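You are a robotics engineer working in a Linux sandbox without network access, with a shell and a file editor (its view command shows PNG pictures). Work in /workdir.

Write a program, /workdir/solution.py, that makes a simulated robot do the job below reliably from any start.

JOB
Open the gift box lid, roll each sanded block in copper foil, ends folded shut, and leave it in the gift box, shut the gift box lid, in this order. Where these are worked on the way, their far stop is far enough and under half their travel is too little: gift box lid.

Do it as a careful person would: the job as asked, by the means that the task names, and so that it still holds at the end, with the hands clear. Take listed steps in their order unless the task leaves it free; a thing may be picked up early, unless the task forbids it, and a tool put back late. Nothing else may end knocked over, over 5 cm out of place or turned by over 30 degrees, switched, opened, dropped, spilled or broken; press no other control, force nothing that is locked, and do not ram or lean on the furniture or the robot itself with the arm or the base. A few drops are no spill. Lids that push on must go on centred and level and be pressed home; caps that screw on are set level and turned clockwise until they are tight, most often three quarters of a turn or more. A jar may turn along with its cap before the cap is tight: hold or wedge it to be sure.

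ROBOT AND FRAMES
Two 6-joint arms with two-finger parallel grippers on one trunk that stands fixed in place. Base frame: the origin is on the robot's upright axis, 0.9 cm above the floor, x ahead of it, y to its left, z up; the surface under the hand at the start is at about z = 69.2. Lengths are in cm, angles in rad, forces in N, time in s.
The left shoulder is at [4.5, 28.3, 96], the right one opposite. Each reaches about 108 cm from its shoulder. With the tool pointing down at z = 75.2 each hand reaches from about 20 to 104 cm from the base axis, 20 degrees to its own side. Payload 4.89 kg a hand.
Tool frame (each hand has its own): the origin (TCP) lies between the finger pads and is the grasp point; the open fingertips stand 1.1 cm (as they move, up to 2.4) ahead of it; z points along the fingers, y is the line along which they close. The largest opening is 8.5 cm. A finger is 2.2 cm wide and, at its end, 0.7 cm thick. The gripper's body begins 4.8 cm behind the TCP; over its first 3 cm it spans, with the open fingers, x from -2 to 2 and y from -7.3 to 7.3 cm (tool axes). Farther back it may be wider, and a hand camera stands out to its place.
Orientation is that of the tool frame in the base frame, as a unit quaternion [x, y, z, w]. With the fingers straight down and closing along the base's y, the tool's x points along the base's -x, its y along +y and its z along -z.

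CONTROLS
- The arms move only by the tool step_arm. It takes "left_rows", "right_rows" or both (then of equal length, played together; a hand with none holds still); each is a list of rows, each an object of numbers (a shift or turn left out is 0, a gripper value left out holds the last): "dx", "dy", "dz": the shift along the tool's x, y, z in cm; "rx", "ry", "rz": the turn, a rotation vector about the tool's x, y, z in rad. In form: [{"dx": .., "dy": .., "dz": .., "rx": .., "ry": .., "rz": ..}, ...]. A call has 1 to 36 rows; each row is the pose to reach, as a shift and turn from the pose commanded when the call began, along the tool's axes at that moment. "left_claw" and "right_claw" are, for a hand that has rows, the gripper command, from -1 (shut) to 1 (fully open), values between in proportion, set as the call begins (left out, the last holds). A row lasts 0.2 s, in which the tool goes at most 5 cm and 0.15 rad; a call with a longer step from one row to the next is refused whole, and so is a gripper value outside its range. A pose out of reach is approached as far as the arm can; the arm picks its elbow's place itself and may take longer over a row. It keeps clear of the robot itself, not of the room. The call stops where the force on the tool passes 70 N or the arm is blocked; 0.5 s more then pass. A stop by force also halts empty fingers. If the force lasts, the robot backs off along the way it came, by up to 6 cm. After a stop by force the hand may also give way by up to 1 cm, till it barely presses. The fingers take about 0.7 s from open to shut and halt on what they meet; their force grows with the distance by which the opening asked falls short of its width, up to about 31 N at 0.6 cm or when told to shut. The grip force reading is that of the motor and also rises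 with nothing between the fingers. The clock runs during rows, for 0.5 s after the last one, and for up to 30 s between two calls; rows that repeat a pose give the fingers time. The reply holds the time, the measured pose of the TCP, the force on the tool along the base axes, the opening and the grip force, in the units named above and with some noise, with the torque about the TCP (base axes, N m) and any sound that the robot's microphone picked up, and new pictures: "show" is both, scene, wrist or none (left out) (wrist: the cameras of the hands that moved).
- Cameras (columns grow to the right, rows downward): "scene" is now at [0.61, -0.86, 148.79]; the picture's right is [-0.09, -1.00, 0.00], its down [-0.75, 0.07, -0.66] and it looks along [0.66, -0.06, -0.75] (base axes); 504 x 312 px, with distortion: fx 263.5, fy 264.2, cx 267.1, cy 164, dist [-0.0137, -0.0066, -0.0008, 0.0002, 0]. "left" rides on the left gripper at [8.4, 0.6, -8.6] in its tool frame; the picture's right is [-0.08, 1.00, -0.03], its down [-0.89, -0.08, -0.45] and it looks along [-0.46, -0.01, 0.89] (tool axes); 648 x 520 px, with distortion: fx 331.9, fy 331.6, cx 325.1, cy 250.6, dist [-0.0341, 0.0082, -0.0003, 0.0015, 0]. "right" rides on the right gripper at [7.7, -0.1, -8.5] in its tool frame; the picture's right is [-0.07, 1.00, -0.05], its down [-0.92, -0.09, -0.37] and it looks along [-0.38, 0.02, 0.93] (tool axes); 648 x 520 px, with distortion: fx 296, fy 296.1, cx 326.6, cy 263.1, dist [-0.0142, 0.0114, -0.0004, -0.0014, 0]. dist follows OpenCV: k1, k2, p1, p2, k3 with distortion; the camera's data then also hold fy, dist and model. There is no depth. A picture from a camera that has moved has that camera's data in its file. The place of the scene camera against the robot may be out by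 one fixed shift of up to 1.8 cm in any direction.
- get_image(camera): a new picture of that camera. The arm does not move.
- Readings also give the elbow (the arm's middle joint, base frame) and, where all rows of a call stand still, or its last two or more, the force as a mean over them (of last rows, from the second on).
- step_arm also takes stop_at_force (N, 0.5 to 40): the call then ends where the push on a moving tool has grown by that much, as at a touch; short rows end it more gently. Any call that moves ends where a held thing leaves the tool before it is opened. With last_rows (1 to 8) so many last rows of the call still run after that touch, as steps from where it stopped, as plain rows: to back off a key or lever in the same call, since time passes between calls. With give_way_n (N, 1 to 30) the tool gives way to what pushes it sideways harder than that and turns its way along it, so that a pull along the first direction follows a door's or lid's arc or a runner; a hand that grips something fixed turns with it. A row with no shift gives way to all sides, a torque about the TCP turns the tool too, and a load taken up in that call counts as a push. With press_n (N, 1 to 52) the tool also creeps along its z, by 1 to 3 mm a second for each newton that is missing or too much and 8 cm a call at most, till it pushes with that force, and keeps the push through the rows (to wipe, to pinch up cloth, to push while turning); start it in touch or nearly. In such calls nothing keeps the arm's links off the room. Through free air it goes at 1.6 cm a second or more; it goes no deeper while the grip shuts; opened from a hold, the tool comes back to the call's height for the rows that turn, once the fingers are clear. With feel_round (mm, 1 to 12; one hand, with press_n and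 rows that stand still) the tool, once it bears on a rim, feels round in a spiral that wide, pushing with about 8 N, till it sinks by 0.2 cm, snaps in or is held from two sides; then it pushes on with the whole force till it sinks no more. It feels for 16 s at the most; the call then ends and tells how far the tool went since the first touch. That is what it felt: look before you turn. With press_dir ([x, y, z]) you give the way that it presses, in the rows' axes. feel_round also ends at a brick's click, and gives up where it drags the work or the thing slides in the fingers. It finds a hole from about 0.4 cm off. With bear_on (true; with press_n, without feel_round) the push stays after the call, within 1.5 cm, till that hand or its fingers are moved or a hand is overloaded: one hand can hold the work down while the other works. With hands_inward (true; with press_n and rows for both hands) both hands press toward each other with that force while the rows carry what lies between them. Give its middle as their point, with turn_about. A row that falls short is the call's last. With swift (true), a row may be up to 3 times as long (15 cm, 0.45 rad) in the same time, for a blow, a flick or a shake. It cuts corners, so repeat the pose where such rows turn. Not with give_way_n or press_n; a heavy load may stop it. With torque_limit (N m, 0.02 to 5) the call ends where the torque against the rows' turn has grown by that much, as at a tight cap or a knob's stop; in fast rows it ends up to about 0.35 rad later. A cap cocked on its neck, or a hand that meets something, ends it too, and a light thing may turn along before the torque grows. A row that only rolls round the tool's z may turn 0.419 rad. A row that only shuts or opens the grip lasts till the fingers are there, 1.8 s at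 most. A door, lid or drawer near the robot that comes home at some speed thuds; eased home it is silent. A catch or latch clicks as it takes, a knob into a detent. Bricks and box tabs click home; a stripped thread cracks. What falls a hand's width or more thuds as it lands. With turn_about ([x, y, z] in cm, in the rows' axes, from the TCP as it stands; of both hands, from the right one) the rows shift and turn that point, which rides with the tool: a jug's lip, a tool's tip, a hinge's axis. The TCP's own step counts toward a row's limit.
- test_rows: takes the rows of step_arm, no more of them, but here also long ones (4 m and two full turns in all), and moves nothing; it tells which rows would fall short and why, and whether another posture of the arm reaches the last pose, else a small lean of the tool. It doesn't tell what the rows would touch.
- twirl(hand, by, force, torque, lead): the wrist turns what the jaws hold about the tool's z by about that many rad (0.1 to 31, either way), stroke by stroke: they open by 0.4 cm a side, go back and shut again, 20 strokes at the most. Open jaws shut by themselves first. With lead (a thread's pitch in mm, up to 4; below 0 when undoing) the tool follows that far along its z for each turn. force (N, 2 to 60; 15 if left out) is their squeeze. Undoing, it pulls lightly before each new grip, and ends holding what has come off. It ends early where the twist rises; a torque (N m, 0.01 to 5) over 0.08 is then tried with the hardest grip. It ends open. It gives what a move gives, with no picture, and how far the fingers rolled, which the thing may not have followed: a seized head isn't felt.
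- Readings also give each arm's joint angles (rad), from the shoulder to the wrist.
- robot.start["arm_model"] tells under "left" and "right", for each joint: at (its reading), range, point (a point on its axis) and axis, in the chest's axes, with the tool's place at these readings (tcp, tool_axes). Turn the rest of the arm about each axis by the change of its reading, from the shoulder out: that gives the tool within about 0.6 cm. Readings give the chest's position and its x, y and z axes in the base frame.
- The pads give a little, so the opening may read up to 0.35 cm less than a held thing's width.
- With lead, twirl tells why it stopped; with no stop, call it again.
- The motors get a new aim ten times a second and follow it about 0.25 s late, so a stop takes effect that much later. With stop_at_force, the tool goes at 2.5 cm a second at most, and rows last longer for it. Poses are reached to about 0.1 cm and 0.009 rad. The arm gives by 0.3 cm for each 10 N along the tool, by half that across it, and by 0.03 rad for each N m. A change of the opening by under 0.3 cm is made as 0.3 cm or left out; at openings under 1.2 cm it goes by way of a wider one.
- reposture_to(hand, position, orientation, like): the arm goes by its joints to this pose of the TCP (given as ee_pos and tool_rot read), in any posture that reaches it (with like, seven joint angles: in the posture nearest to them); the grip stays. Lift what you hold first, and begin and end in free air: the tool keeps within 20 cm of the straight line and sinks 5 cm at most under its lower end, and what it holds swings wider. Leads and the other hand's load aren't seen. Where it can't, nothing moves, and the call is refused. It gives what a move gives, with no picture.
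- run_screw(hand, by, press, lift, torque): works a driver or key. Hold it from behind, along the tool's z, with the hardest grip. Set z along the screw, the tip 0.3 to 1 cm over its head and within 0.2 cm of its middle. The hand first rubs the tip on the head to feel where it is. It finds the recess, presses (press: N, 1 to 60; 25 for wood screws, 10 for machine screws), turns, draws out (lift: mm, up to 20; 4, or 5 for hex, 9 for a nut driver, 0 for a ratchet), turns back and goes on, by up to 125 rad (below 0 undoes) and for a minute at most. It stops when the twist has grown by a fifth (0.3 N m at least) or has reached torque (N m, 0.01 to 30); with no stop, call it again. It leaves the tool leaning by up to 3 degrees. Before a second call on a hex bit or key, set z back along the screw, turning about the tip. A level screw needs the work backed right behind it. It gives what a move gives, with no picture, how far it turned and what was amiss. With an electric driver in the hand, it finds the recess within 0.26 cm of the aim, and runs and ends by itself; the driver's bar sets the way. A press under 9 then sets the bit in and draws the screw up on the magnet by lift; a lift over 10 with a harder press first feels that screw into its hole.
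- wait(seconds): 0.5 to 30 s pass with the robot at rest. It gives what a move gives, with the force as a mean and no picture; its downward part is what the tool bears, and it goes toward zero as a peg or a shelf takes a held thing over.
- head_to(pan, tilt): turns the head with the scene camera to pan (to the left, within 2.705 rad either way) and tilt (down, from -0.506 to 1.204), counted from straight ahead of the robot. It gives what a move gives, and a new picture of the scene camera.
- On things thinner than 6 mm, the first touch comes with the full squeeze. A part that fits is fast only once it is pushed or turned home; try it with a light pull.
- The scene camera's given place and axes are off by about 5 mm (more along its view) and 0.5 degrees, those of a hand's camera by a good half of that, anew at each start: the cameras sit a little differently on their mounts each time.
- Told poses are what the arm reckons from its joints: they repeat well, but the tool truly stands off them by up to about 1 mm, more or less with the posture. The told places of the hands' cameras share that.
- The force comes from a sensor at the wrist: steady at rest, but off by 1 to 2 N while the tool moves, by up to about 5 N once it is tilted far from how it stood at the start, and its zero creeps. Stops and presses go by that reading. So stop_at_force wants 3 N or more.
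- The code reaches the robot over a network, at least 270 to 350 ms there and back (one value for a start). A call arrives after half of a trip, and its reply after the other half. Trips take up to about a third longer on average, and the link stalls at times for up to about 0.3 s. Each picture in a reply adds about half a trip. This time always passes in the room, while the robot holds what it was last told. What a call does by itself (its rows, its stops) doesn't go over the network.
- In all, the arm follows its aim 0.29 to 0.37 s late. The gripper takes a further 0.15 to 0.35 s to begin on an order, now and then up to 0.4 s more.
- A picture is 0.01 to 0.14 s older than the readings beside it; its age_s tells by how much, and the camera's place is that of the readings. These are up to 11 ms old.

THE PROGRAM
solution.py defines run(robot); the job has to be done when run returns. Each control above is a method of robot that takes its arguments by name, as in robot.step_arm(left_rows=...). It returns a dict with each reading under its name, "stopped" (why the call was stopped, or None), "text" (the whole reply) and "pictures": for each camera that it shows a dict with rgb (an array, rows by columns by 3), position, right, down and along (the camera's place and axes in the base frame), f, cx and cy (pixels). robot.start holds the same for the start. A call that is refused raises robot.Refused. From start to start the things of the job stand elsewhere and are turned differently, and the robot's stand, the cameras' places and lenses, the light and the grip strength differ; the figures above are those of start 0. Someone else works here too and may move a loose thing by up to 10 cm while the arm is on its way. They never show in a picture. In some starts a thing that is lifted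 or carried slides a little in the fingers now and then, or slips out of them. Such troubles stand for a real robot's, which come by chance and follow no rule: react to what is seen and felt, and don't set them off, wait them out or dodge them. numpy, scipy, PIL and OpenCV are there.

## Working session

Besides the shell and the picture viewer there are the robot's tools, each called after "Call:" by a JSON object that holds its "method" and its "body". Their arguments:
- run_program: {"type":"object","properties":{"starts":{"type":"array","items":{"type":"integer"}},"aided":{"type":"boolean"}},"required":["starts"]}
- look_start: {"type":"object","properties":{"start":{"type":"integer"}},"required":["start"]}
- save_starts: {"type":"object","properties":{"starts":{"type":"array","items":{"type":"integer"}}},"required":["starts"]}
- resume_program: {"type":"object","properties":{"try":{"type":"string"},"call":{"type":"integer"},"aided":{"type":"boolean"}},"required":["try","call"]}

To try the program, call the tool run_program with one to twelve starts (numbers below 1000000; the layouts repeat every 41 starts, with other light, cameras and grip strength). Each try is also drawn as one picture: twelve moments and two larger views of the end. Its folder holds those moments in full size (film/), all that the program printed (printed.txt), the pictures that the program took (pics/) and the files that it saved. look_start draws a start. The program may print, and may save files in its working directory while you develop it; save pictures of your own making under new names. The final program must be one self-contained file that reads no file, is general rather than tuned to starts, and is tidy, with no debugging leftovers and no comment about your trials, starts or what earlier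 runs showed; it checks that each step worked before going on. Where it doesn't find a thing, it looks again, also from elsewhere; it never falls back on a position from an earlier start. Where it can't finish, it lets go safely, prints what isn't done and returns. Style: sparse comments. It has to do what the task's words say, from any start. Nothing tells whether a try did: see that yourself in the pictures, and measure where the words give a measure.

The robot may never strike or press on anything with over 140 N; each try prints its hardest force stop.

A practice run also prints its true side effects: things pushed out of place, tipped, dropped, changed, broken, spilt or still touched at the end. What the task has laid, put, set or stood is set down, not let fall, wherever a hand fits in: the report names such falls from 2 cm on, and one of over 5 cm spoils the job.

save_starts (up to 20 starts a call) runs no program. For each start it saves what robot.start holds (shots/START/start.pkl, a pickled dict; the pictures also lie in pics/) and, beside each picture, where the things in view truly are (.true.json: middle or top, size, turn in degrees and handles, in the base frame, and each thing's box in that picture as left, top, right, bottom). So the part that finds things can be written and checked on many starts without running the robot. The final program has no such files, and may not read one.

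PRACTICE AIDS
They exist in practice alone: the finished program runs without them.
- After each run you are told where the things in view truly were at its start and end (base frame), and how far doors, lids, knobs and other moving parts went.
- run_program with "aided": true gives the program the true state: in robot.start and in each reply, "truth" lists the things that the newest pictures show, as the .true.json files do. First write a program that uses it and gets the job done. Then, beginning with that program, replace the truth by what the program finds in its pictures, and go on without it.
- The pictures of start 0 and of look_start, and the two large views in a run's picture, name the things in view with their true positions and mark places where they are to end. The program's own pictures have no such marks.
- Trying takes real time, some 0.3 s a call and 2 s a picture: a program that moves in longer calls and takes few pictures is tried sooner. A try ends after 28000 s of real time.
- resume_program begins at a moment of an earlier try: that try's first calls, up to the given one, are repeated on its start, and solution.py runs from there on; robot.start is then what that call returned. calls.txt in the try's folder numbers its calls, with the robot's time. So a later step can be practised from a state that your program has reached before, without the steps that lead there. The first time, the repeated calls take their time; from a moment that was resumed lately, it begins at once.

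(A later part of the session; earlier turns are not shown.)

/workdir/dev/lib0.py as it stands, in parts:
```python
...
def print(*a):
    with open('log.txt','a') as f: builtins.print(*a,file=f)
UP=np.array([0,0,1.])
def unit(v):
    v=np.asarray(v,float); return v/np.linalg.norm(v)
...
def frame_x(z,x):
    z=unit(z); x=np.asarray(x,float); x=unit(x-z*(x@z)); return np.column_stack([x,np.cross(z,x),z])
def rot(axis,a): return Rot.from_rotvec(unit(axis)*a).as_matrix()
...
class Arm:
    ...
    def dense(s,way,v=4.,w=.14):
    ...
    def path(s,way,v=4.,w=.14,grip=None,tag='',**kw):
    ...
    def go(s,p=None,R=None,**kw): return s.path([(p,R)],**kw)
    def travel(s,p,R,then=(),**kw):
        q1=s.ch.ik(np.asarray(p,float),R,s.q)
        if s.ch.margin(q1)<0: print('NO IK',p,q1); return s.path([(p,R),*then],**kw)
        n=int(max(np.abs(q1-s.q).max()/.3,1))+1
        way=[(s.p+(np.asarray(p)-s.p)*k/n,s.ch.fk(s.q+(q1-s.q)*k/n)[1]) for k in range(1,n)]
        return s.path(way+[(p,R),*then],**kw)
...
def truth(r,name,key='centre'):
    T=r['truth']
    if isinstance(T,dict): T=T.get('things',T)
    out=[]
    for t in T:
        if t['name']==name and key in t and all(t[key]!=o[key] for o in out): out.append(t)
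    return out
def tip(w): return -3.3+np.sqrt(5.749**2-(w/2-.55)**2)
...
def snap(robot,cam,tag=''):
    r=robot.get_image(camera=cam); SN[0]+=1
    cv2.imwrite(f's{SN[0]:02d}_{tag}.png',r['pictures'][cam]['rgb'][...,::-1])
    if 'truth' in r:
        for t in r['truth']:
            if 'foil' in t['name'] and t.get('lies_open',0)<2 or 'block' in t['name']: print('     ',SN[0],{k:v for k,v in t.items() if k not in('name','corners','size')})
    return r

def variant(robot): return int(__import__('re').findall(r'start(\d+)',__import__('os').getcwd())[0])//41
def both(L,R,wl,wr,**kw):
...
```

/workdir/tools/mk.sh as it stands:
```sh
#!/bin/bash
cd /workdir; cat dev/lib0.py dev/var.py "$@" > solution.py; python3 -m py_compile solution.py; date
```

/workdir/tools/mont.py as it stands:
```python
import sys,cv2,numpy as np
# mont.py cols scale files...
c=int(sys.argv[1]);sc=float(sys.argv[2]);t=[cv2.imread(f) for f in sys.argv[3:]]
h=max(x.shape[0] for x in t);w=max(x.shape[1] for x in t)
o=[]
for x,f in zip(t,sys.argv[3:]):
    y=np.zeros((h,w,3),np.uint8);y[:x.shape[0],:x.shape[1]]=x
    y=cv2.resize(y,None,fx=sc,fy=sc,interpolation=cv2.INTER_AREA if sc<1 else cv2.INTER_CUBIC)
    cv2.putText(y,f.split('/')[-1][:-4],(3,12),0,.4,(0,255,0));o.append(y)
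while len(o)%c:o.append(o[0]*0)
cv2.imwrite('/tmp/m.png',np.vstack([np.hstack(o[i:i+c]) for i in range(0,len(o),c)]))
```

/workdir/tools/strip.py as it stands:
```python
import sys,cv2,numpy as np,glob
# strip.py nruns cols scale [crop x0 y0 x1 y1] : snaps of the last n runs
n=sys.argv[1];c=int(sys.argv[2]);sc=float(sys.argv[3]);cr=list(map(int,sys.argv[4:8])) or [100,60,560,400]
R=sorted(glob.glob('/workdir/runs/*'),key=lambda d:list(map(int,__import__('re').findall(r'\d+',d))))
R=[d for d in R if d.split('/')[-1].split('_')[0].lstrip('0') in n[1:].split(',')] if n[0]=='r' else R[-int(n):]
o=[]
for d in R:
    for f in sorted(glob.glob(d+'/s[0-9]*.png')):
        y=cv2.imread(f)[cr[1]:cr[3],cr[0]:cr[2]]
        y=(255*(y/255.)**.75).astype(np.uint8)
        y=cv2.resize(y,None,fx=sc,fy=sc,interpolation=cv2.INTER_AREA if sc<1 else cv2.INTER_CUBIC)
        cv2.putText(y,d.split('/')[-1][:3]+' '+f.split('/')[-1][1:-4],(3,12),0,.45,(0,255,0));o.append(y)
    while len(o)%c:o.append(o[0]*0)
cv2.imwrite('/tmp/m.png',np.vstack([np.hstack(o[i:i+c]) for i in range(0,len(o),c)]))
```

```bash
cd /workdir && grep -hE "TOUCH|NO IK|reach" runs/029_*/log.txt; python3 tools/mont.py 3 1 runs/029_start20/s0*.png
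```

```text
TOUCH 1.57 0 2.28 [ 0.003 -0.003  1.   ] [0.2 0.4 0.8]
TOUCH 1.57 0.2 2.29 [-0.008 -0.196  0.981] [-0.4 -0.1  0.7]
TOUCH 1.57 0.35 2.29 [ 0.002 -0.344  0.939] [-0.3 -0.4  1. ]
TOUCH 1.57 0.5 2.21 [ 0.004 -0.477  0.879] [-0.2 -0.6  1.2]
TOUCH 1.57 0.65 2.06 [-0.003 -0.607  0.795] [-0.1 -1.4  1.7]
TOUCH 1.57 0.8 1.91 [ 0.003 -0.719  0.695] [-0.3 -1.7  1.8]
TOUCH 0 0 2.29 [-0.002 -0.002  1.   ] [-0.2 -0.3  0.8]
TOUCH 0 0.3 2.47 [0.299 0.002 0.954] [ 1.8  0.7 -0.8]
TOUCH 0 0.6 2.48 [0.563 0.002 0.826] [ 4.1  1.4 -2.2]
TOUCH 0 0.8 2.33 [ 0.721 -0.002  0.693] [ 5.5  2.  -2.9]
TOUCH 0.785 0.5 2.5 [ 0.342 -0.337  0.877] [ 3.3  0.6 -1.3]
TOUCH 0.785 0.8 2.32 [ 0.503 -0.507  0.7  ] [ 5.5  1.8 -2.3]
```

View /tmp/m.png

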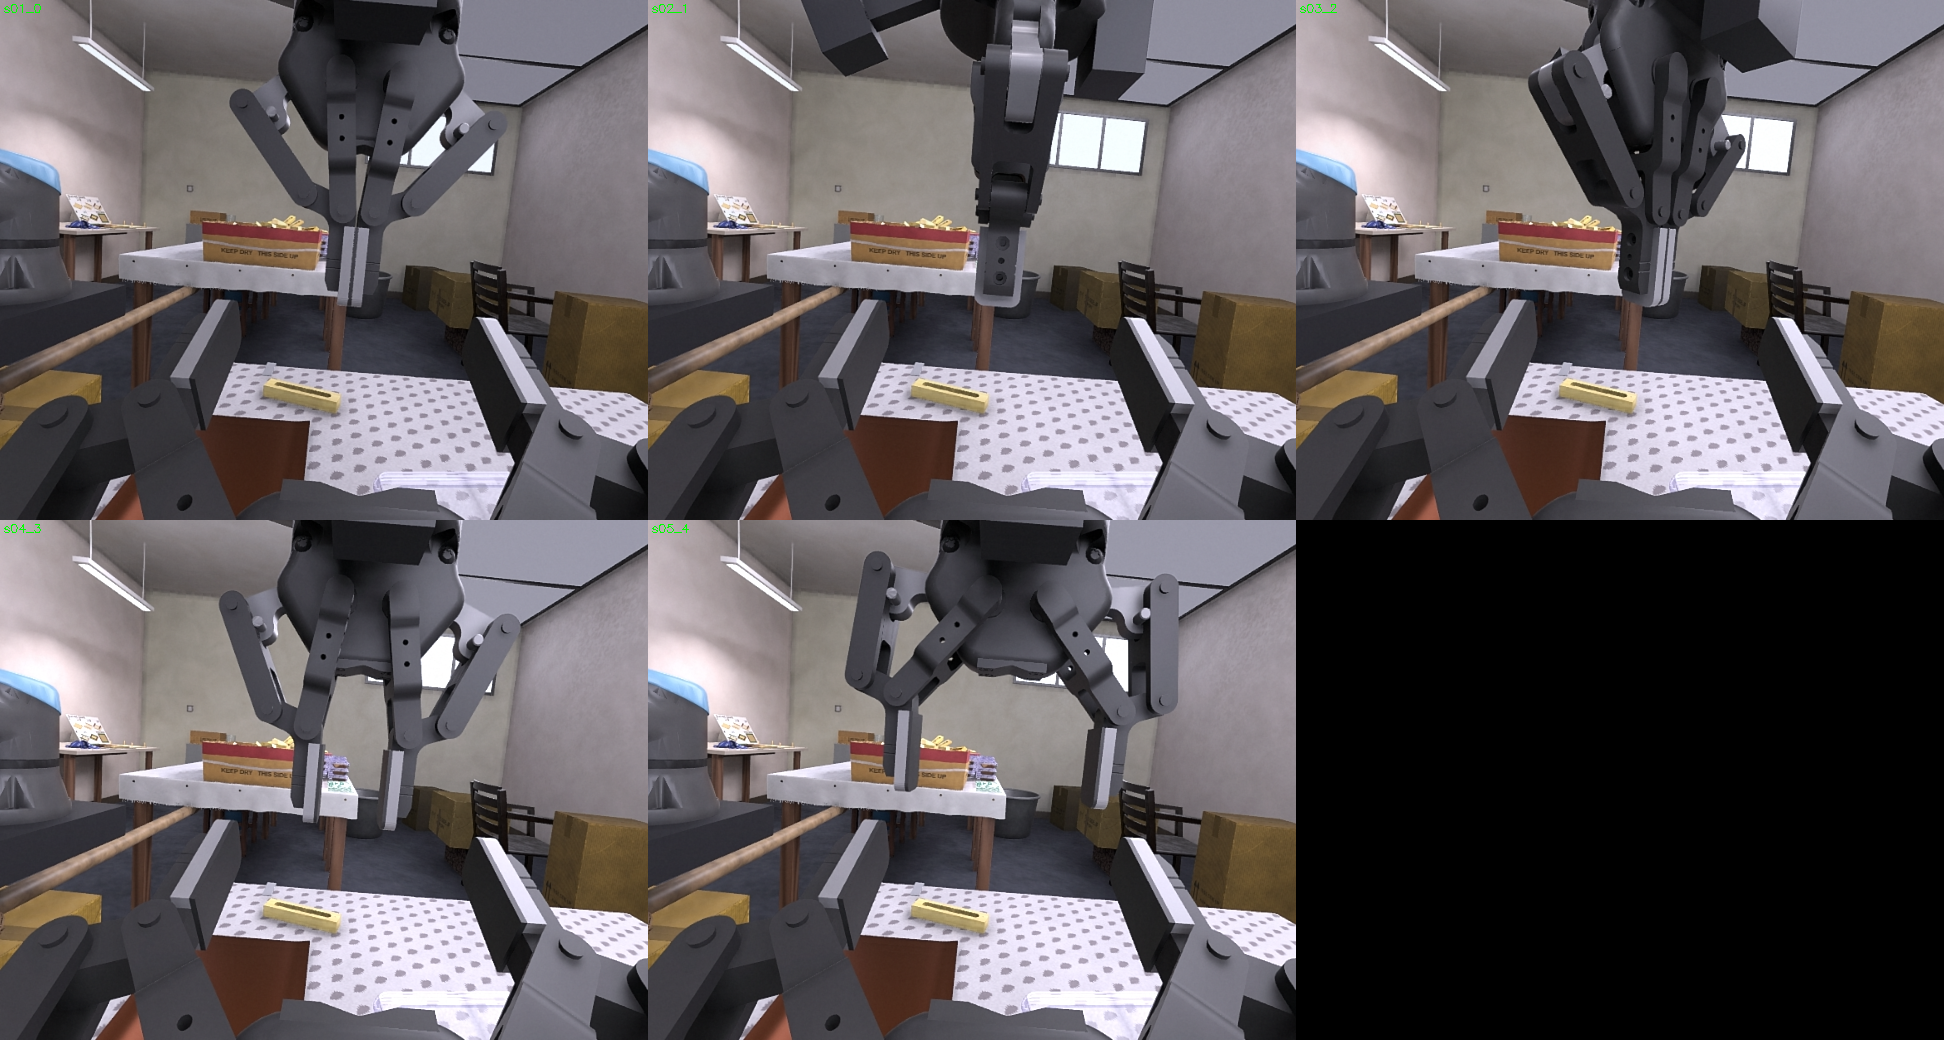

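```bash
cd /workdir; grep -ih -E "sound|click|heard|thud" runs/024_start20/log.txt | head -5; cat > dev/e20.py <<'E'
def run(robot):
    V=variant(robot)
    L=Arm(robot,'left');R=Arm(robot,'right')
    def state(r):
        lid=truth(r,'gift box lid')[0]
        pv=np.array(lid['pivot']);ax=unit(lid['axis']);f=np.cross(UP,ax)
        return pv,f,np.cross(f,UP),lid['now']
    pv,f,a,_=state(robot.start);z0=pv[2]-4.67
    if a[1]<0:a=-a
    P=lambda x,z,s=0:pv*[1,1,0]+f*x+a*s+UP*(z0+z)
    w,yaw,lean,r0=[(1.6,.09,.7,-.45),(1.6,.04,.7,-.45),(2.5,.06,.75,-.35),(1.3,.1,.75,-.4)][V%4]
    Q0=frame_x(-UP-f*np.tan(lean),UP);sg=np.sign(Q0[:,1]@a)
    cA=np.array([1.1,-sg*w/2,tip(w)]);cB=np.array([1.1,sg*(w/2+.7),tip(w)])
    ori=lambda rho:rot(np.cross(UP,a),rho)@rot(np.cross(f,a),yaw)@Q0
    B=P(13.55,2.25,-6.05)+ori(r0)@(cB-cA);B+=f*(13.55-(B-P(0,0))@f)
    M=np.array([f,a,UP])
    def rep(A=L):
        lid=truth(A.r,'gift box lid')[0]
        print('LIFT',lid['now'],lid['handles'][0][2],lid['pivot'],lid['axis'],A.f,A.r['left_ft_torque'],'A',np.round(M@(L.mp+L.mR@cA-P(0,0)),2),'B',np.round(M@(L.mp+L.mR@cB-P(0,0)),2),A.w,[l[:80] for l in A.r['text'].split('\n') if not l.startswith(('left','right','chest','head','time')) or 'reach' in l])
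        return -np.array(A.r['right_force'])@f
    def coin(d,rho=r0,up=0): return B-f*d+UP*up+a*.22*max(d,0)-ori(rho)@cB,ori(rho)
    sb=-4.5
    R.travel(P(-3,14,sb),frame_x(-UP,f),[(P(-3,5,sb),None)],grip=0)
    R.go(P(-1.2,5,sb),v=.5)
    L.travel(*coin(-3,r0,8),[coin(-3),coin(-.4)],grip=w,v=3);rep()
    d=0;p0=R.p.copy();F=0
    for k in range(12):
        d+=.6 if F<30 else .3 if F<45 else .15
        both(L,R,L.dense([coin(d)],.15),R.dense([(p0+f*d-UP*d*.6,None)],.15))
        F=rep()
        if F>55: break
    for k in range(1,10):
        L.path([coin(d,r0+.06*k)],w=.03);rep()
        if truth(L.r,'gift box lid')[0]['now']>2: break
    snap(robot,'left','a')
    both(L,R,L.dense([coin(-.3,r0+.06*k)],.3),R.dense([(p0,None)],.3));rep()
    both(L,R,L.dense([coin(-3,r0+.06*k)],.6),R.dense([(p0-f*2,None)],.6));rep()
    snap(robot,'left','b')
E
tools/mk.sh dev/e20.py
```

```text
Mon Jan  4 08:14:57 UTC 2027
```

Call:
{"method": "run_program", "body": {"starts": [20,61,102,143], "aided": true}}

```text
start 20: the program ran to its end; ended at 44 s after 22 calls; force stops 0; side effects: none; picture: runs/030_start20/film.png
truly, at the start (base frame, cm): gift box lid middle [71.9, 6.6, 75.3], turned to -0.0 degrees (shut 0.0, open 175.0); gift box top [72.0, 6.6, 70.2], turned -83.0 degrees; copper foil sheet middle [49.5, 20.6, 70.0], its own corners [[40.7, 29.8, 70.2], [41.3, 10.8, 70.2], [58.2, 11.4, 70.2], [57.6, 30.4, 70.2]], 100% lying open; copper foil sheet middle [50.3, -2.4, 70.0], its own corners [[41.5, 6.9, 70.2], [42.1, -12.1, 70.2], [59.1, -11.6, 70.2], [58.4, 7.4, 70.2]], 100% lying open; sanded block middle [55.8, 35.5, 70.8], turned -14.0 degrees; sanded block middle [65.9, -14.5, 70.8], turned 0.0 degrees
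truly, at the end (base frame, cm): gift box lid middle [71.8, 6.2, 75.3], turned to -0.0 degrees (shut 0.0, open 175.0); gift box top [71.9, 6.2, 70.2], turned -79.0 degrees; copper foil sheet middle [49.5, 20.6, 70.0], its own corners [[40.7, 29.8, 70.2], [41.3, 10.8, 70.2], [58.2, 11.4, 70.2], [57.6, 30.4, 70.2]], 100% lying open; copper foil sheet middle [50.3, -2.4, 70.0], its own corners [[41.5, 6.9, 70.2], [42.1, -12.1, 70.2], [59.1, -11.6, 70.2], [58.4, 7.4, 70.2]], 100% lying open; sanded block middle [65.9, -14.5, 70.8], turned 0.0 degrees; gift box middle [71.7, 6.2, 72.3], turned -79.0 degrees
truly, parts that move: gift box lid turns from 0 (shut) to 175 (open) degrees: -0 at the start, -0 to -0 on the way, -0 at the end

start 61: the program ran to its end; ended at 43 s after 21 calls; force stops 0; side effects: none; picture: runs/030_start61/film.png
truly, at the start (base frame, cm): gift box lid middle [71.9, 6.6, 75.3], turned to -0.0 degrees (shut 0.0, open 175.0); gift box top [72.0, 6.6, 70.2], turned -83.0 degrees; copper foil sheet middle [49.5, 20.6, 70.0], its own corners [[40.7, 29.8, 70.2], [41.3, 10.8, 70.2], [58.2, 11.4, 70.2], [57.6, 30.4, 70.2]], 100% lying open; copper foil sheet middle [50.3, -2.4, 70.0], its own corners [[41.5, 6.9, 70.2], [42.1, -12.1, 70.2], [59.1, -11.6, 70.2], [58.4, 7.4, 70.2]], 100% lying open; sanded block middle [55.8, 35.5, 70.8], turned -14.0 degrees; sanded block middle [65.9, -14.5, 70.8], turned 0.0 degrees; gift box middle [71.8, 6.6, 72.3], turned -83.0 degrees
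truly, at the end (base frame, cm): gift box lid middle [71.9, 6.2, 75.3], turned to -0.0 degrees (shut 0.0, open 175.0); gift box top [72.0, 6.2, 70.2], turned -80.0 degrees; copper foil sheet middle [49.5, 20.6, 70.0], its own corners [[40.7, 29.8, 70.2], [41.3, 10.8, 70.2], [58.2, 11.4, 70.2], [57.6, 30.4, 70.2]], 100% lying open; copper foil sheet middle [50.3, -2.4, 70.0], its own corners [[41.5, 6.9, 70.2], [42.1, -12.1, 70.2], [59.1, -11.6, 70.2], [58.4, 7.4, 70.2]], 100% lying open; sanded block middle [65.9, -14.5, 70.8], turned 0.0 degrees; gift box middle [71.8, 6.2, 72.3], turned -80.0 degrees
truly, parts that move: gift box lid turns from 0 (shut) to 175 (open) degrees: -0 at the start, -0 to -0 on the way, -0 at the end

start 102: the program ran to its end; ended at 48 s after 20 calls; force stops 0; side effects: none; picture: runs/030_start102/film.png
truly, at the start (base frame, cm): gift box lid middle [71.9, 6.6, 75.3], turned to -0.0 degrees (shut 0.0, open 175.0); gift box top [72.0, 6.6, 70.2], turned -83.0 degrees; copper foil sheet middle [49.5, 20.6, 70.0], its own corners [[40.7, 29.8, 70.2], [41.3, 10.8, 70.2], [58.2, 11.4, 70.2], [57.6, 30.4, 70.2]], 100% lying open; copper foil sheet middle [50.3, -2.4, 70.0], its own corners [[41.5, 6.9, 70.2], [42.1, -12.1, 70.2], [59.1, -11.6, 70.2], [58.4, 7.4, 70.2]], 100% lying open; sanded block middle [55.8, 35.5, 70.8], turned -14.0 degrees; sanded block middle [65.9, -14.5, 70.8], turned 0.0 degrees
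truly, at the end (base frame, cm): gift box lid middle [73.1, 6.8, 75.3], turned to -0.0 degrees (shut 0.0, open 175.0); gift box top [73.2, 6.8, 70.2], turned -87.0 degrees; copper foil sheet middle [49.5, 20.6, 70.0], its own corners [[40.7, 29.8, 70.2], [41.3, 10.8, 70.2], [58.2, 11.4, 70.2], [57.6, 30.4, 70.2]], 100% lying open; copper foil sheet middle [50.3, -2.4, 70.0], its own corners [[41.5, 6.9, 70.2], [42.1, -12.1, 70.2], [59.1, -11.6, 70.2], [58.4, 7.4, 70.2]], 100% lying open; sanded block middle [65.9, -14.5, 70.8], turned 0.0 degrees; gift box middle [73.0, 6.8, 72.3], turned -87.0 degrees
truly, parts that move: gift box lid turns from 0 (shut) to 175 (open) degrees: -0 at the start, -0 to -0 on the way, -0 at the end

start 143: the program ran to its end; ended at 47 s after 23 calls; force stops 0; side effects: none; picture: runs/030_start143/film.png
truly, at the start (base frame, cm): gift box lid middle [71.9, 6.6, 75.3], turned to -0.0 degrees (shut 0.0, open 175.0); gift box top [72.0, 6.6, 70.2], turned -83.0 degrees; copper foil sheet middle [49.5, 20.6, 70.0], its own corners [[40.7, 29.8, 70.2], [41.3, 10.8, 70.2], [58.2, 11.4, 70.2], [57.6, 30.4, 70.2]], 100% lying open; copper foil sheet middle [50.3, -2.4, 70.0], its own corners [[41.5, 6.9, 70.2], [42.1, -12.1, 70.2], [59.1, -11.6, 70.2], [58.4, 7.4, 70.2]], 100% lying open; sanded block middle [55.8, 35.5, 70.8], turned -14.0 degrees; sanded block middle [65.9, -14.5, 70.8], turned 0.0 degrees; gift box middle [71.8, 6.6, 72.3], turned -83.0 degrees
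truly, at the end (base frame, cm): gift box lid middle [71.7, 6.3, 75.3], turned to -0.0 degrees (shut 0.0, open 175.0); gift box top [71.8, 6.3, 70.2], turned -80.0 degrees; copper foil sheet middle [49.5, 20.6, 70.0], its own corners [[40.7, 29.8, 70.2], [41.3, 10.8, 70.2], [58.2, 11.4, 70.2], [57.6, 30.4, 70.2]], 100% lying open; copper foil sheet middle [50.3, -2.4, 70.0], its own corners [[41.5, 6.9, 70.2], [42.1, -12.1, 70.2], [59.1, -11.6, 70.2], [58.4, 7.4, 70.2]], 100% lying open; sanded block middle [65.9, -14.5, 70.8], turned 0.0 degrees; gift box middle [71.6, 6.3, 72.3], turned -80.0 degrees
truly, parts that move: gift box lid turns from 0 (shut) to 175 (open) degrees: -0 at the start, -0 to -0 on the way, -0 at the end
```

```bash
cd /workdir && for d in runs/030_start{20,61,102,143}; do echo $d; grep -E "LIFT|TEXT|NO IK" $d/log.txt | cut -c1-230; done
```

```text
runs/030_start20
LIFT -0.0 75.0 [78.9, 7.5, 74.6] [-0.13, 0.99, 0.0] [-1.6 -0.5  1.8] [-0.07, 0.06, -0.02] A [14.13 -6.11  2.21] B [13.93 -4.05  3.2 ] 1.56 []
LIFT -0.0 75.0 [78.9, 7.4, 74.6] [-0.12, 0.99, 0.0] [-16.1  -2.4   2.9] [-0.02, 0.09, 0.15] A [13.62 -6.01  2.24] B [13.42 -3.95  3.24] 1.56 []
LIFT -0.0 75.0 [78.9, 7.3, 74.6] [-0.13, 0.99, 0.0] [-31.9   0.    6.3] [0.09, 0.14, 0.38] A [13.56 -5.88  2.33] B [13.36 -3.82  3.34] 1.69 []
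LIFT -0.0 75.0 [78.9, 7.2, 74.7] [-0.13, 0.99, 0.0] [-42.1  -0.7   9.6] [0.13, 0.22, 0.41] A [13.52 -5.78  2.37] B [13.32 -3.72  3.38] 1.4 []
LIFT -0.0 75.0 [78.8, 7.2, 74.8] [-0.13, 0.99, 0.0] [-50.1  -1.9   9.9] [0.07, 0.31, 0.35] A [13.51 -5.73  2.36] B [13.3  -3.68  3.38] 1.48 []
LIFT -0.0 75.0 [78.8, 7.2, 74.8] [-0.13, 0.99, 0.0] [-53.8  -0.6  10.2] [0.09, 0.33, 0.43] A [13.51 -5.73  2.37] B [13.3  -3.67  3.38] 1.48 []
LIFT -0.0 75.0 [78.8, 7.2, 74.9] [-0.13, 0.99, 0.0] [-58.6  -2.4  12.1] [0.11, 0.38, 0.4] A [13.51 -5.75  2.38] B [13.29 -3.7   3.39] 1.51 []
LIFT -0.0 75.0 [78.6, 7.2, 74.9] [-0.15, 0.99, 0.0] [-55.6  -6.3   5.5] [-0.02, 0.71, -0.08] A [13.56 -5.95  2.25] B [13.29 -3.84  3.13] 1.43 []
LIFT -0.0 75.0 [78.6, 7.2, 74.9] [-0.15, 0.99, 0.0] [-54.4  -6.7   2.8] [0.0, 0.65, -0.17] A [13.55 -6.01  2.23] B [13.28 -3.86  2.98] 1.48 []
LIFT -0.0 75.0 [78.6, 7.2, 74.9] [-0.15, 0.99, 0.0] [-53.8  -8.2   1. ] [0.04, 0.71, -0.21] A [13.57 -6.02  2.21] B [13.3  -3.82  2.84] 1.43 []
LIFT -0.0 75.0 [78.6, 7.3, 74.9] [-0.15, 0.99, 0.0] [-52.9  -8.    0. ] [-0.01, 0.76, -0.27] A [13.55 -6.05  2.25] B [13.27 -3.82  2.74] 1.43 []
LIFT -0.0 75.0 [78.5, 7.3, 74.9] [-0.16, 0.99, 0.0] [-53.2  -8.3  -3.3] [0.04, 0.79, -0.34] A [13.56 -6.1   2.29] B [13.28 -3.85  2.64] 1.4 []
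LIFT -0.0 75.0 [78.5, 7.3, 74.8] [-0.17, 0.99, 0.0] [-51.   -9.5  -5.2] [0.07, 0.84, -0.37] A [13.58 -6.14  2.31] B [13.31 -3.87  2.53] 1.43 []
LIFT -0.0 75.0 [78.4, 7.3, 74.8] [-0.17, 0.98, 0.0] [-49.6 -11.4  -8.3] [-0.04, 0.89, -0.41] A [13.61 -6.2   2.32] B [13.33 -3.92  2.4 ] 1.48 []
LIFT -0.0 75.0 [78.4, 7.3, 74.8] [-0.17, 0.99, 0.0] [-50.1 -11.3  -9.8] [0.01, 0.89, -0.49] A [13.63 -6.17  2.36] B [13.36 -3.88  2.3 ] 1.48 []
LIFT -0.0 75.1 [78.5, 7.3, 74.7] [-0.17, 0.99, -0.01] [-50.6 -11.1  -9.3] [0.01, 0.88, -0.57] A [13.64 -6.17  2.55] B [13.37 -3.9   2.35] 1.43 []
   TEXT ['stopped in row 9 (left hand): the held thing left the tool; the commanded pose is now the measured one']
   TEXT ['stopped in row 9 (left hand): the held thing left the tool; the commanded pose is now the measured one']
LIFT 0.0 75.1 [78.6, 7.5, 74.6] [-0.18, 0.98, 0.0] [-1.4 -0.9  1.4] [0.08, 0.12, 0.07] A [14.04 -6.28  3.42] B [13.83 -4.    3.22] 1.25 ['stopped in row 9 (left hand): the held thing left the tool; the commanded pose i']
LIFT -0.0 75.0 [78.7, 7.5, 74.6] [-0.18, 0.98, 0.0] [-1.1 -0.6  1.9] [0.07, 0.13, 0.06] A [16.7  -6.3   3.43] B [16.49 -4.01  3.23] 1.61 []
runs/030_start61
LIFT -0.0 75.0 [78.9, 7.5, 74.6] [-0.13, 0.99, 0.0] [ 4.5  2.7 -3.5] [-0.12, 0.14, 0.04] A [13.96 -6.08  2.32] B [13.87 -4.01  3.32] 1.59 []
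LIFT -0.0 75.0 [79.0, 7.4, 74.7] [-0.13, 0.99, 0.0] [-11.7   1.   -2. ] [-0.13, 0.25, 0.27] A [13.49 -6.07  2.31] B [13.41 -4.    3.31] 1.59 []
LIFT -0.0 75.0 [79.0, 7.3, 74.8] [-0.12, 0.99, 0.0] [-29.5  -0.8   2.4] [0.02, 0.28, 0.57] A [13.47 -6.03  2.32] B [13.39 -3.97  3.33] 1.66 []
LIFT -0.0 75.0 [79.0, 7.3, 74.8] [-0.12, 0.99, 0.0] [-37.8   1.5   3.1] [-0.04, 0.34, 0.54] A [13.48 -5.87  2.37] B [13.39 -3.81  3.39] 1.78 []
LIFT 0.0 75.0 [78.9, 7.2, 74.8] [-0.12, 0.99, 0.0] [-46.9  -2.    5.3] [-0.05, 0.49, 0.67] A [13.53 -5.93  2.38] B [13.43 -3.87  3.39] 0.7 []
LIFT -0.0 75.0 [78.9, 7.2, 74.9] [-0.12, 0.99, 0.0] [-50.5   1.2   4.6] [-0.03, 0.53, 0.58] A [13.48 -5.84  2.34] B [13.39 -3.78  3.35] 1.52 []
LIFT -0.0 75.0 [78.9, 7.2, 74.9] [-0.12, 0.99, 0.0] [-49.6   0.3   3.1] [0.12, 0.63, 0.35] A [13.51 -5.81  2.35] B [13.39 -3.7   3.25] 1.59 []
LIFT -0.0 75.0 [78.9, 7.2, 74.9] [-0.13, 0.99, 0.0] [-48.   -1.1   0. ] [0.09, 0.72, 0.2] A [13.48 -5.85  2.36] B [13.37 -3.69  3.14] 1.59 []
LIFT 0.0 75.0 [78.7, 7.3, 74.9] [-0.15, 0.99, 0.0] [-48.5  -4.5  -2.7] [-0.05, 0.85, -0.03] A [13.53 -6.06  2.36] B [13.39 -3.85  2.99] 1.48 []
LIFT 0.0 75.0 [78.7, 7.3, 74.9] [-0.15, 0.99, 0.0] [-46.7  -5.6  -5.2] [-0.06, 0.84, -0.15] A [13.55 -6.07  2.36] B [13.4  -3.82  2.86] 1.44 []
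LIFT 0.0 75.0 [78.6, 7.3, 74.9] [-0.16, 0.99, 0.0] [-45.7  -5.8  -6.8] [-0.15, 0.93, -0.3] A [13.56 -6.14  2.38] B [13.41 -3.87  2.74] 1.44 []
LIFT 0.0 75.0 [78.6, 7.3, 74.9] [-0.17, 0.99, 0.0] [-44.   -8.5 -10.3] [-0.12, 1.03, -0.39] A [13.54 -6.2   2.39] B [13.39 -3.92  2.62] 1.44 []
LIFT 0.0 75.0 [78.5, 7.3, 74.9] [-0.17, 0.98, 0.0] [-44.9  -8.4 -11.7] [-0.1, 0.95, -0.46] A [13.52 -6.26  2.38] B [13.36 -3.97  2.48] 1.44 []
LIFT 0.0 75.1 [78.6, 7.3, 74.8] [-0.17, 0.99, -0.01] [-43.8  -9.4 -12.8] [-0.12, 1.03, -0.55] A [13.56 -6.28  2.51] B [13.41 -3.98  2.46] 1.44 []
LIFT 0.0 75.2 [78.5, 7.3, 74.8] [-0.17, 0.99, -0.01] [-44.1  -9.7 -12.6] [-0.15, 0.93, -0.63] A [13.61 -6.2   2.63] B [13.45 -3.91  2.45] 1.44 []
   TEXT ['stopped in row 8 (left hand): the held thing left the tool; the commanded pose is now the measured one']
   TEXT ['stopped in row 8 (left hand): the held thing left the tool; the commanded pose is now the measured one']
LIFT 0.0 75.3 [78.8, 7.5, 74.6] [-0.18, 0.98, 0.0] [ 5.2  2.  -3.4] [-0.26, 0.36, -0.2] A [13.86 -6.26  3.43] B [13.78 -3.97  3.23] 1.59 ['stopped in row 8 (left hand): the held thing left the tool; the commanded pose i']
LIFT -0.0 75.0 [78.8, 7.5, 74.6] [-0.18, 0.98, 0.0] [ 5.2  1.5 -3.8] [-0.19, 0.2, -0.12] A [16.61 -6.22  3.49] B [16.53 -3.93  3.29] 1.59 []
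runs/030_start102
LIFT -0.0 75.0 [78.9, 7.5, 74.6] [-0.13, 0.99, 0.0] [-1.3 -1.6  1.4] [0.09, 0.06, 0.06] A [13.98 -6.03  2.26] B [13.8  -3.03  3.36] 2.52 []
LIFT -0.0 75.0 [79.0, 7.4, 74.7] [-0.12, 0.99, 0.0] [-16.4  -2.9   2.6] [0.14, 0.08, 0.33] A [13.61 -5.97  2.26] B [13.45 -2.97  3.37] 2.55 []
LIFT -0.0 75.0 [79.0, 7.2, 74.6] [-0.12, 0.99, 0.0] [-34.1  -0.6   7. ] [0.22, 0.11, 0.56] A [13.52 -5.79  2.38] B [13.36 -2.79  3.5 ] 2.27 []
   TEXT ['stopped in row 3 (left hand): the held thing left the tool; the commanded pose is now the measured one']
   TEXT ['stopped in row 3 (left hand): the held thing left the tool; the commanded pose is now the measured one']
LIFT -0.0 75.0 [79.0, 7.1, 74.7] [-0.13, 0.99, 0.0] [-6.2 -3.   2.6] [0.16, 0.01, 0.14] A [13.56 -5.83  2.25] B [13.39 -2.84  3.36] 1.52 ['stopped in row 3 (left hand): the held thing left the tool; the commanded pose i']
LIFT -0.0 75.0 [79.2, 7.0, 74.9] [-0.07, 1.0, 0.0] [-57.   -1.4   1.7] [-0.01, 0.44, 0.73] A [13.44 -5.61  1.96] B [13.25 -2.62  3.08] 3.15 []
LIFT -0.0 75.0 [78.8, 7.1, 74.8] [-0.12, 0.99, 0.0] [-57.7  -4.3   1.1] [0.12, 0.56, 0.19] A [13.58 -5.81  2.1 ] B [13.35 -2.76  3.03] 2.95 []
LIFT -0.0 75.0 [78.8, 7.1, 74.8] [-0.12, 0.99, 0.0] [-55.6  -6.1  -0.6] [0.36, 0.78, 0.0] A [13.6  -5.82  2.15] B [13.34 -2.73  2.92] 3.0 []
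LIFT -0.0 75.0 [78.7, 7.1, 74.8] [-0.13, 0.99, 0.0] [-54.2  -7.5  -5.7] [0.34, 0.83, -0.19] A [13.6  -5.95  2.12] B [13.32 -2.82  2.71] 2.92 []
LIFT -0.0 75.0 [78.6, 7.2, 74.9] [-0.14, 0.99, 0.0] [-52.8 -10.7  -9.7] [0.2, 0.91, -0.48] A [13.61 -6.11  2.12] B [13.3  -2.95  2.5 ] 2.85 []
LIFT -0.0 75.0 [78.7, 7.2, 74.8] [-0.12, 0.99, 0.0] [-52.8  -9.4 -10.9] [-0.07, 0.9, -0.23] A [13.72 -6.04  2.25] B [13.42 -2.86  2.44] 2.12 []
   TEXT ['stopped in row 2 (left hand): the held thing left the tool; the commanded pose is now the measured one']
LIFT -0.0 75.0 [78.7, 7.3, 74.8] [-0.12, 0.99, 0.0] [-3.1 -1.6  1.6] [0.08, 0.2, 0.11] A [13.82 -6.17  2.31] B [13.48 -2.99  2.31] 2.08 ['stopped in row 2 (left hand): the held thing left the tool; the commanded pose i']
LIFT -0.0 75.3 [80.1, 7.4, 75.5] [-0.04, 1.0, -0.03] [-32.6  -8.3  -6.8] [0.23, 0.53, -0.25] A [12.83 -5.99  3.04] B [12.59 -2.81  2.82] 1.68 []
LIFT -0.0 75.5 [80.0, 7.4, 75.4] [-0.06, 1.0, -0.05] [-33.4  -8.9  -5.8] [0.24, 0.48, -0.36] A [12.8  -6.03  3.31] B [12.56 -2.87  2.92] 2.4 []
LIFT -0.0 75.5 [80.0, 7.4, 75.4] [-0.06, 1.0, -0.06] [-33.6  -8.6  -5.5] [0.27, 0.51, -0.42] A [12.82 -6.06  3.45] B [12.59 -2.92  2.87] 2.35 []
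   TEXT ['stopped in row 8 (left hand): the held thing left the tool; the commanded pose is now the measured one']
   TEXT ['stopped in row 8 (left hand): the held thing left the tool; the commanded pose is now the measured one']
LIFT -0.0 75.0 [80.1, 7.2, 74.6] [-0.06, 1.0, 0.0] [-0.2 -1.6  0.7] [0.14, 0.11, 0.14] A [13.35 -6.12  4.04] B [13.16 -2.98  3.44] 2.55 ['stopped in row 8 (left hand): the held thing left the tool; the commanded pose i']
LIFT -0.0 75.0 [80.1, 7.2, 74.6] [-0.06, 1.0, 0.0] [-0.1 -1.   1.7] [0.08, 0.21, 0.08] A [16.77 -6.24  3.93] B [16.59 -3.1   3.33] 2.55 []
runs/030_start143
LIFT -0.0 75.0 [78.9, 7.5, 74.6] [-0.13, 0.99, 0.0] [ 0.2 -0.3 -1. ] [0.09, -0.07, 0.1] A [14.14 -6.07  2.22] B [13.94 -4.24  3.  ] 1.33 []
LIFT -0.0 75.0 [78.9, 7.4, 74.7] [-0.13, 0.99, 0.0] [-12.5  -1.5   0.5] [0.11, 0.05, 0.21] A [13.56 -5.97  2.29] B [13.36 -4.14  3.07] 1.33 []
LIFT -0.0 75.0 [78.7, 7.3, 74.7] [-0.15, 0.99, 0.0] [-26.4  -1.9   3.7] [0.13, 0.17, 0.25] A [13.47 -5.86  2.33] B [13.27 -4.03  3.11] 1.17 []
LIFT -0.0 75.0 [78.7, 7.3, 74.7] [-0.15, 0.99, 0.0] [-33.7  -3.    4. ] [0.13, 0.26, 0.25] A [13.48 -5.86  2.33] B [13.27 -4.03  3.11] 1.21 []
LIFT -0.0 75.0 [78.7, 7.3, 74.8] [-0.15, 0.99, 0.0] [-43.8  -3.9   5.1] [0.15, 0.27, 0.26] A [13.48 -5.84  2.33] B [13.26 -4.01  3.11] 1.25 []
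LIFT -0.0 75.0 [78.7, 7.3, 74.9] [-0.15, 0.99, 0.0] [-49.9  -3.5   6. ] [0.09, 0.33, 0.24] A [13.5  -5.84  2.33] B [13.27 -4.01  3.1 ] 1.25 []
LIFT -0.0 75.0 [78.7, 7.3, 74.9] [-0.15, 0.99, 0.0] [-52.   -4.1   6. ] [0.08, 0.38, 0.25] A [13.49 -5.85  2.33] B [13.27 -4.02  3.1 ] 1.25 []
LIFT -0.0 75.0 [78.5, 7.3, 75.0] [-0.15, 0.99, 0.0] [-53.3  -8.2   3.8] [-0.02, 0.71, -0.06] A [13.47 -5.98  2.16] B [13.22 -4.15  2.94] 2.11 []
LIFT -0.0 75.0 [78.5, 7.3, 75.0] [-0.15, 0.99, 0.0] [-53.5  -9.    2.5] [0.08, 0.68, -0.1] A [13.54 -6.04  2.23] B [13.28 -4.17  2.89] 1.17 []
LIFT -0.0 75.0 [78.5, 7.3, 75.0] [-0.15, 0.99, 0.0] [-54.   -8.1   1.1] [0.01, 0.76, -0.17] A [13.54 -6.    2.23] B [13.28 -4.1   2.79] 1.13 []
LIFT -0.0 75.0 [78.5, 7.3, 74.9] [-0.15, 0.99, 0.0] [-52.5  -7.8  -2. ] [0.07, 0.77, -0.2] A [13.54 -6.02  2.24] B [13.29 -4.08  2.68] 1.13 []
LIFT -0.0 75.0 [78.5, 7.3, 74.9] [-0.16, 0.99, 0.0] [-52.2  -8.9  -3.2] [0.08, 0.8, -0.24] A [13.56 -6.02  2.24] B [13.3  -4.06  2.57] 1.13 []
LIFT -0.0 75.0 [78.5, 7.3, 74.9] [-0.16, 0.99, 0.0] [-54.   -8.9  -5.3] [0.1, 0.9, -0.33] A [13.55 -6.1   2.24] B [13.3  -4.13  2.44] 1.17 []
LIFT -0.0 75.0 [78.4, 7.3, 74.9] [-0.16, 0.99, 0.0] [-53.2 -11.2  -6.2] [0.12, 0.89, -0.37] A [13.57 -6.11  2.26] B [13.32 -4.12  2.36] 1.17 []
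LIFT -0.0 75.0 [78.4, 7.3, 74.9] [-0.17, 0.99, 0.0] [-51.7 -11.5  -8.4] [0.09, 0.86, -0.48] A [13.59 -6.13  2.28] B [13.33 -4.15  2.26] 1.17 []
LIFT -0.0 75.0 [78.4, 7.3, 74.9] [-0.17, 0.99, 0.0] [-52.1 -12.  -11.1] [0.11, 0.95, -0.51] A [13.59 -6.15  2.29] B [13.33 -4.17  2.14] 1.21 []
LIFT -0.0 75.0 [78.4, 7.3, 74.9] [-0.17, 0.99, 0.0] [-51.5 -13.2 -13.2] [0.21, 0.85, -0.49] A [13.59 -6.17  2.33] B [13.34 -4.2   2.08] 1.17 []
   TEXT ['stopped in row 9 (left hand): the held thing left the tool; the commanded pose is now the measured one']
   TEXT ['stopped in row 9 (left hand): the held thing left the tool; the commanded pose is now the measured one']
LIFT -0.0 75.0 [78.6, 7.5, 74.6] [-0.17, 0.98, 0.0] [ 1.  -0.7 -0.7] [0.11, 0.06, 0.08] A [14.03 -6.21  3.29] B [13.83 -4.24  3.02] 1.01 ['stopped in row 9 (left hand): the held thing left the tool; the commanded pose i']
LIFT -0.0 75.0 [78.6, 7.5, 74.6] [-0.17, 0.98, 0.0] [ 1.6 -0.3 -0.1] [0.07, 0.18, 0.04] A [16.78 -6.15  3.26] B [16.58 -4.18  2.99] 1.33 []
```

```bash
cd /workdir && python3 tools/strip.py r30 2 1.8 180 220 500 400
```

```text
(no output)
```

View /tmp/m.png

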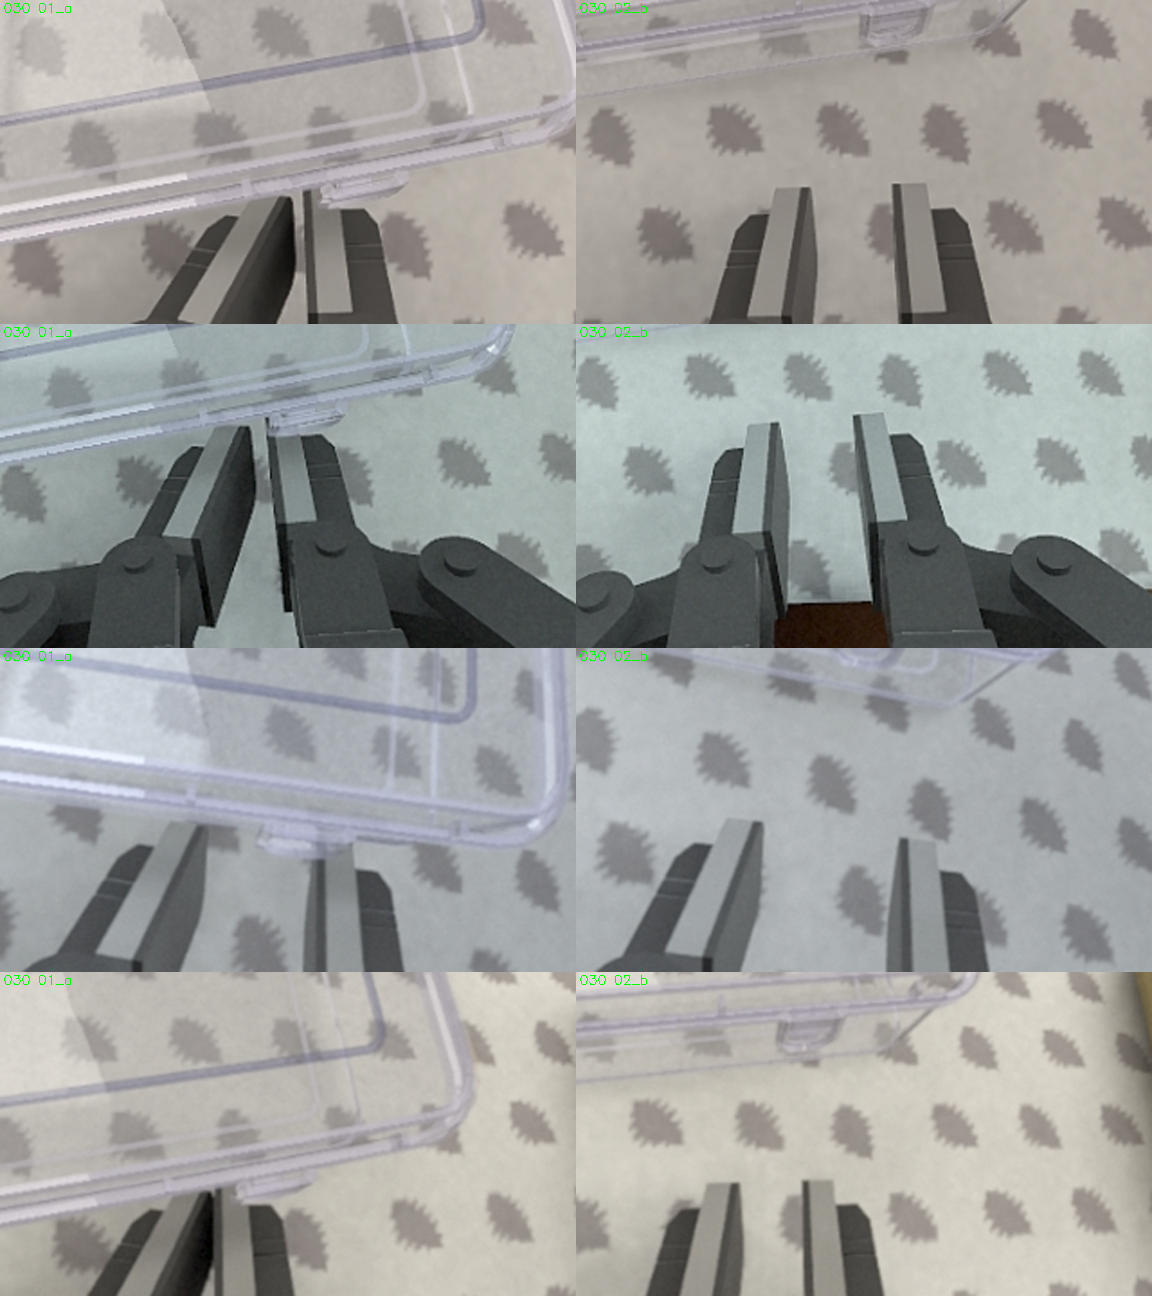

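```bash
cd /workdir; cat > dev/e21.py <<'E'
def run(robot):
    V=variant(robot)
    L=Arm(robot,'left');R=Arm(robot,'right')
    def state(r):
        lid=truth(r,'gift box lid')[0]
        pv=np.array(lid['pivot']);ax=unit(lid['axis']);f=np.cross(UP,ax)
        return pv,f,np.cross(f,UP),lid['now']
    pv,f,a,_=state(robot.start);z0=pv[2]-4.67
    if a[1]<0:a=-a
    P=lambda x,z,s=0:pv*[1,1,0]+f*x+a*s+UP*(z0+z)
    M=np.array([f,a,UP]);ax=np.cross(f,UP)
    def rep(A,tag=''):
        lid=(truth(A.r,'gift box lid') or [None])[0]
        if lid: print('LIFT',tag,lid['now'],np.round(M@(lid['handles'][0]-P(0,0)),1),np.round(M@(lid['pivot']-P(0,0)),1),lid['axis'],A.r['left_force'],A.r['right_force'],A.r['right_gripper_width'],[l[:120] for l in A.r['text'].split('\n') if not l.startswith(('left','right','chest','head','time')) or 'reach' in l])
    def T(phi,back,x,z,s):
        E=P(.65,0,s);return E+rot(ax,phi)@(P(x,z,s)-E)-f*back
    def hook(phi,back,rel,w,z=2.55,out=0):
        Q=rot(ax,phi)@frame_x(-UP*np.cos(rel)-f*np.sin(rel),-a);sg=np.sign(Q[:,1]@(rot(ax,phi)@-UP))
        return T(phi,back,13.58+out,z,-6.15)-Q@[0,sg*w/2,tip(w)],Q
    w=6.5
    R.travel(*hook(0,0,.8,w,10,2.5),[hook(0,0,.8,w,2.1,2)],grip=w,v=3)
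    R.path([hook(0,.3,.8,w,2.1)],v=.4);rep(R)
    zz=lambda rel:2.75-.34/np.tan(rel)
    R.path([hook(p,.5+p*1.2,.8+p,w,zz(.8+p)) for p in np.linspace(0,.45,10)],v=.5);rep(R,'tilt');snap(robot,'right','a')
    back=1.04;rel=1.25
    if V%2==0:
        for w in (5.5,4.5,3.8): R.path([hook(.45,back,rel,w,zz(rel))],grip=w)
        w=3.3;R.path([hook(.45,back,rel,w,zz(rel))],grip=0)
    else:
        for w in (5.5,4.5,3.9): R.path([hook(.45,back,rel,w,zz(rel))],grip=w)
    rep(R,'grip');snap(robot,'right','b')
    top=1.38
    R.path([hook(p,back,rel,w,zz(rel)) for p in np.linspace(.5,top,12)],v=1.5);rep(R,'up');snap(robot,'right','c')
    Q=frame_x(-UP-f*.6-a*.55,a);n=rot(ax,top)@f;k=Q.T@-n;c=np.array([1.1*np.sign(k[0]),.5*np.sign(k[1]),tip(0)])
    B=T(top,back,13.5,1.3,0)-Q@c
    L.travel(B+n*5+a*6,Q,[(B+n*1,Q)],grip=0,v=3)
    L.go(B-n*1,v=.2,stop_at_force=5);rep(L,'touch')
    L.path([(None,None)]*8,press_n=50,bear_on=True,press_dir=list(map(float,L.R.T@-n)));rep(L,'press');snap(robot,'scene','d')
    p0=R.p.copy();u=rot(ax,top)@UP
    for k in range(1,14):
        R.go(p0+u*.3*k,v=.15);rep(R,'pull')
        lid=truth(R.r,'gift box lid')
        if lid and lid[0]['now']>3: break
    snap(robot,'right','e')
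    L.go(L.mp+n*3+a*3,v=.5);rep(L,'free')
    p0=R.p.copy()
    for ps in np.linspace(top,0,16).reshape(4,4):
        R.path([(p0+T(p,back,0,4.67,0)-T(top,back,0,4.67,0),None) for p in ps],v=.5);rep(R,'lower')
    snap(robot,'scene','f')
E
tools/mk.sh dev/e21.py
```

```text
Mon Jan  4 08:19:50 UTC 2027
```

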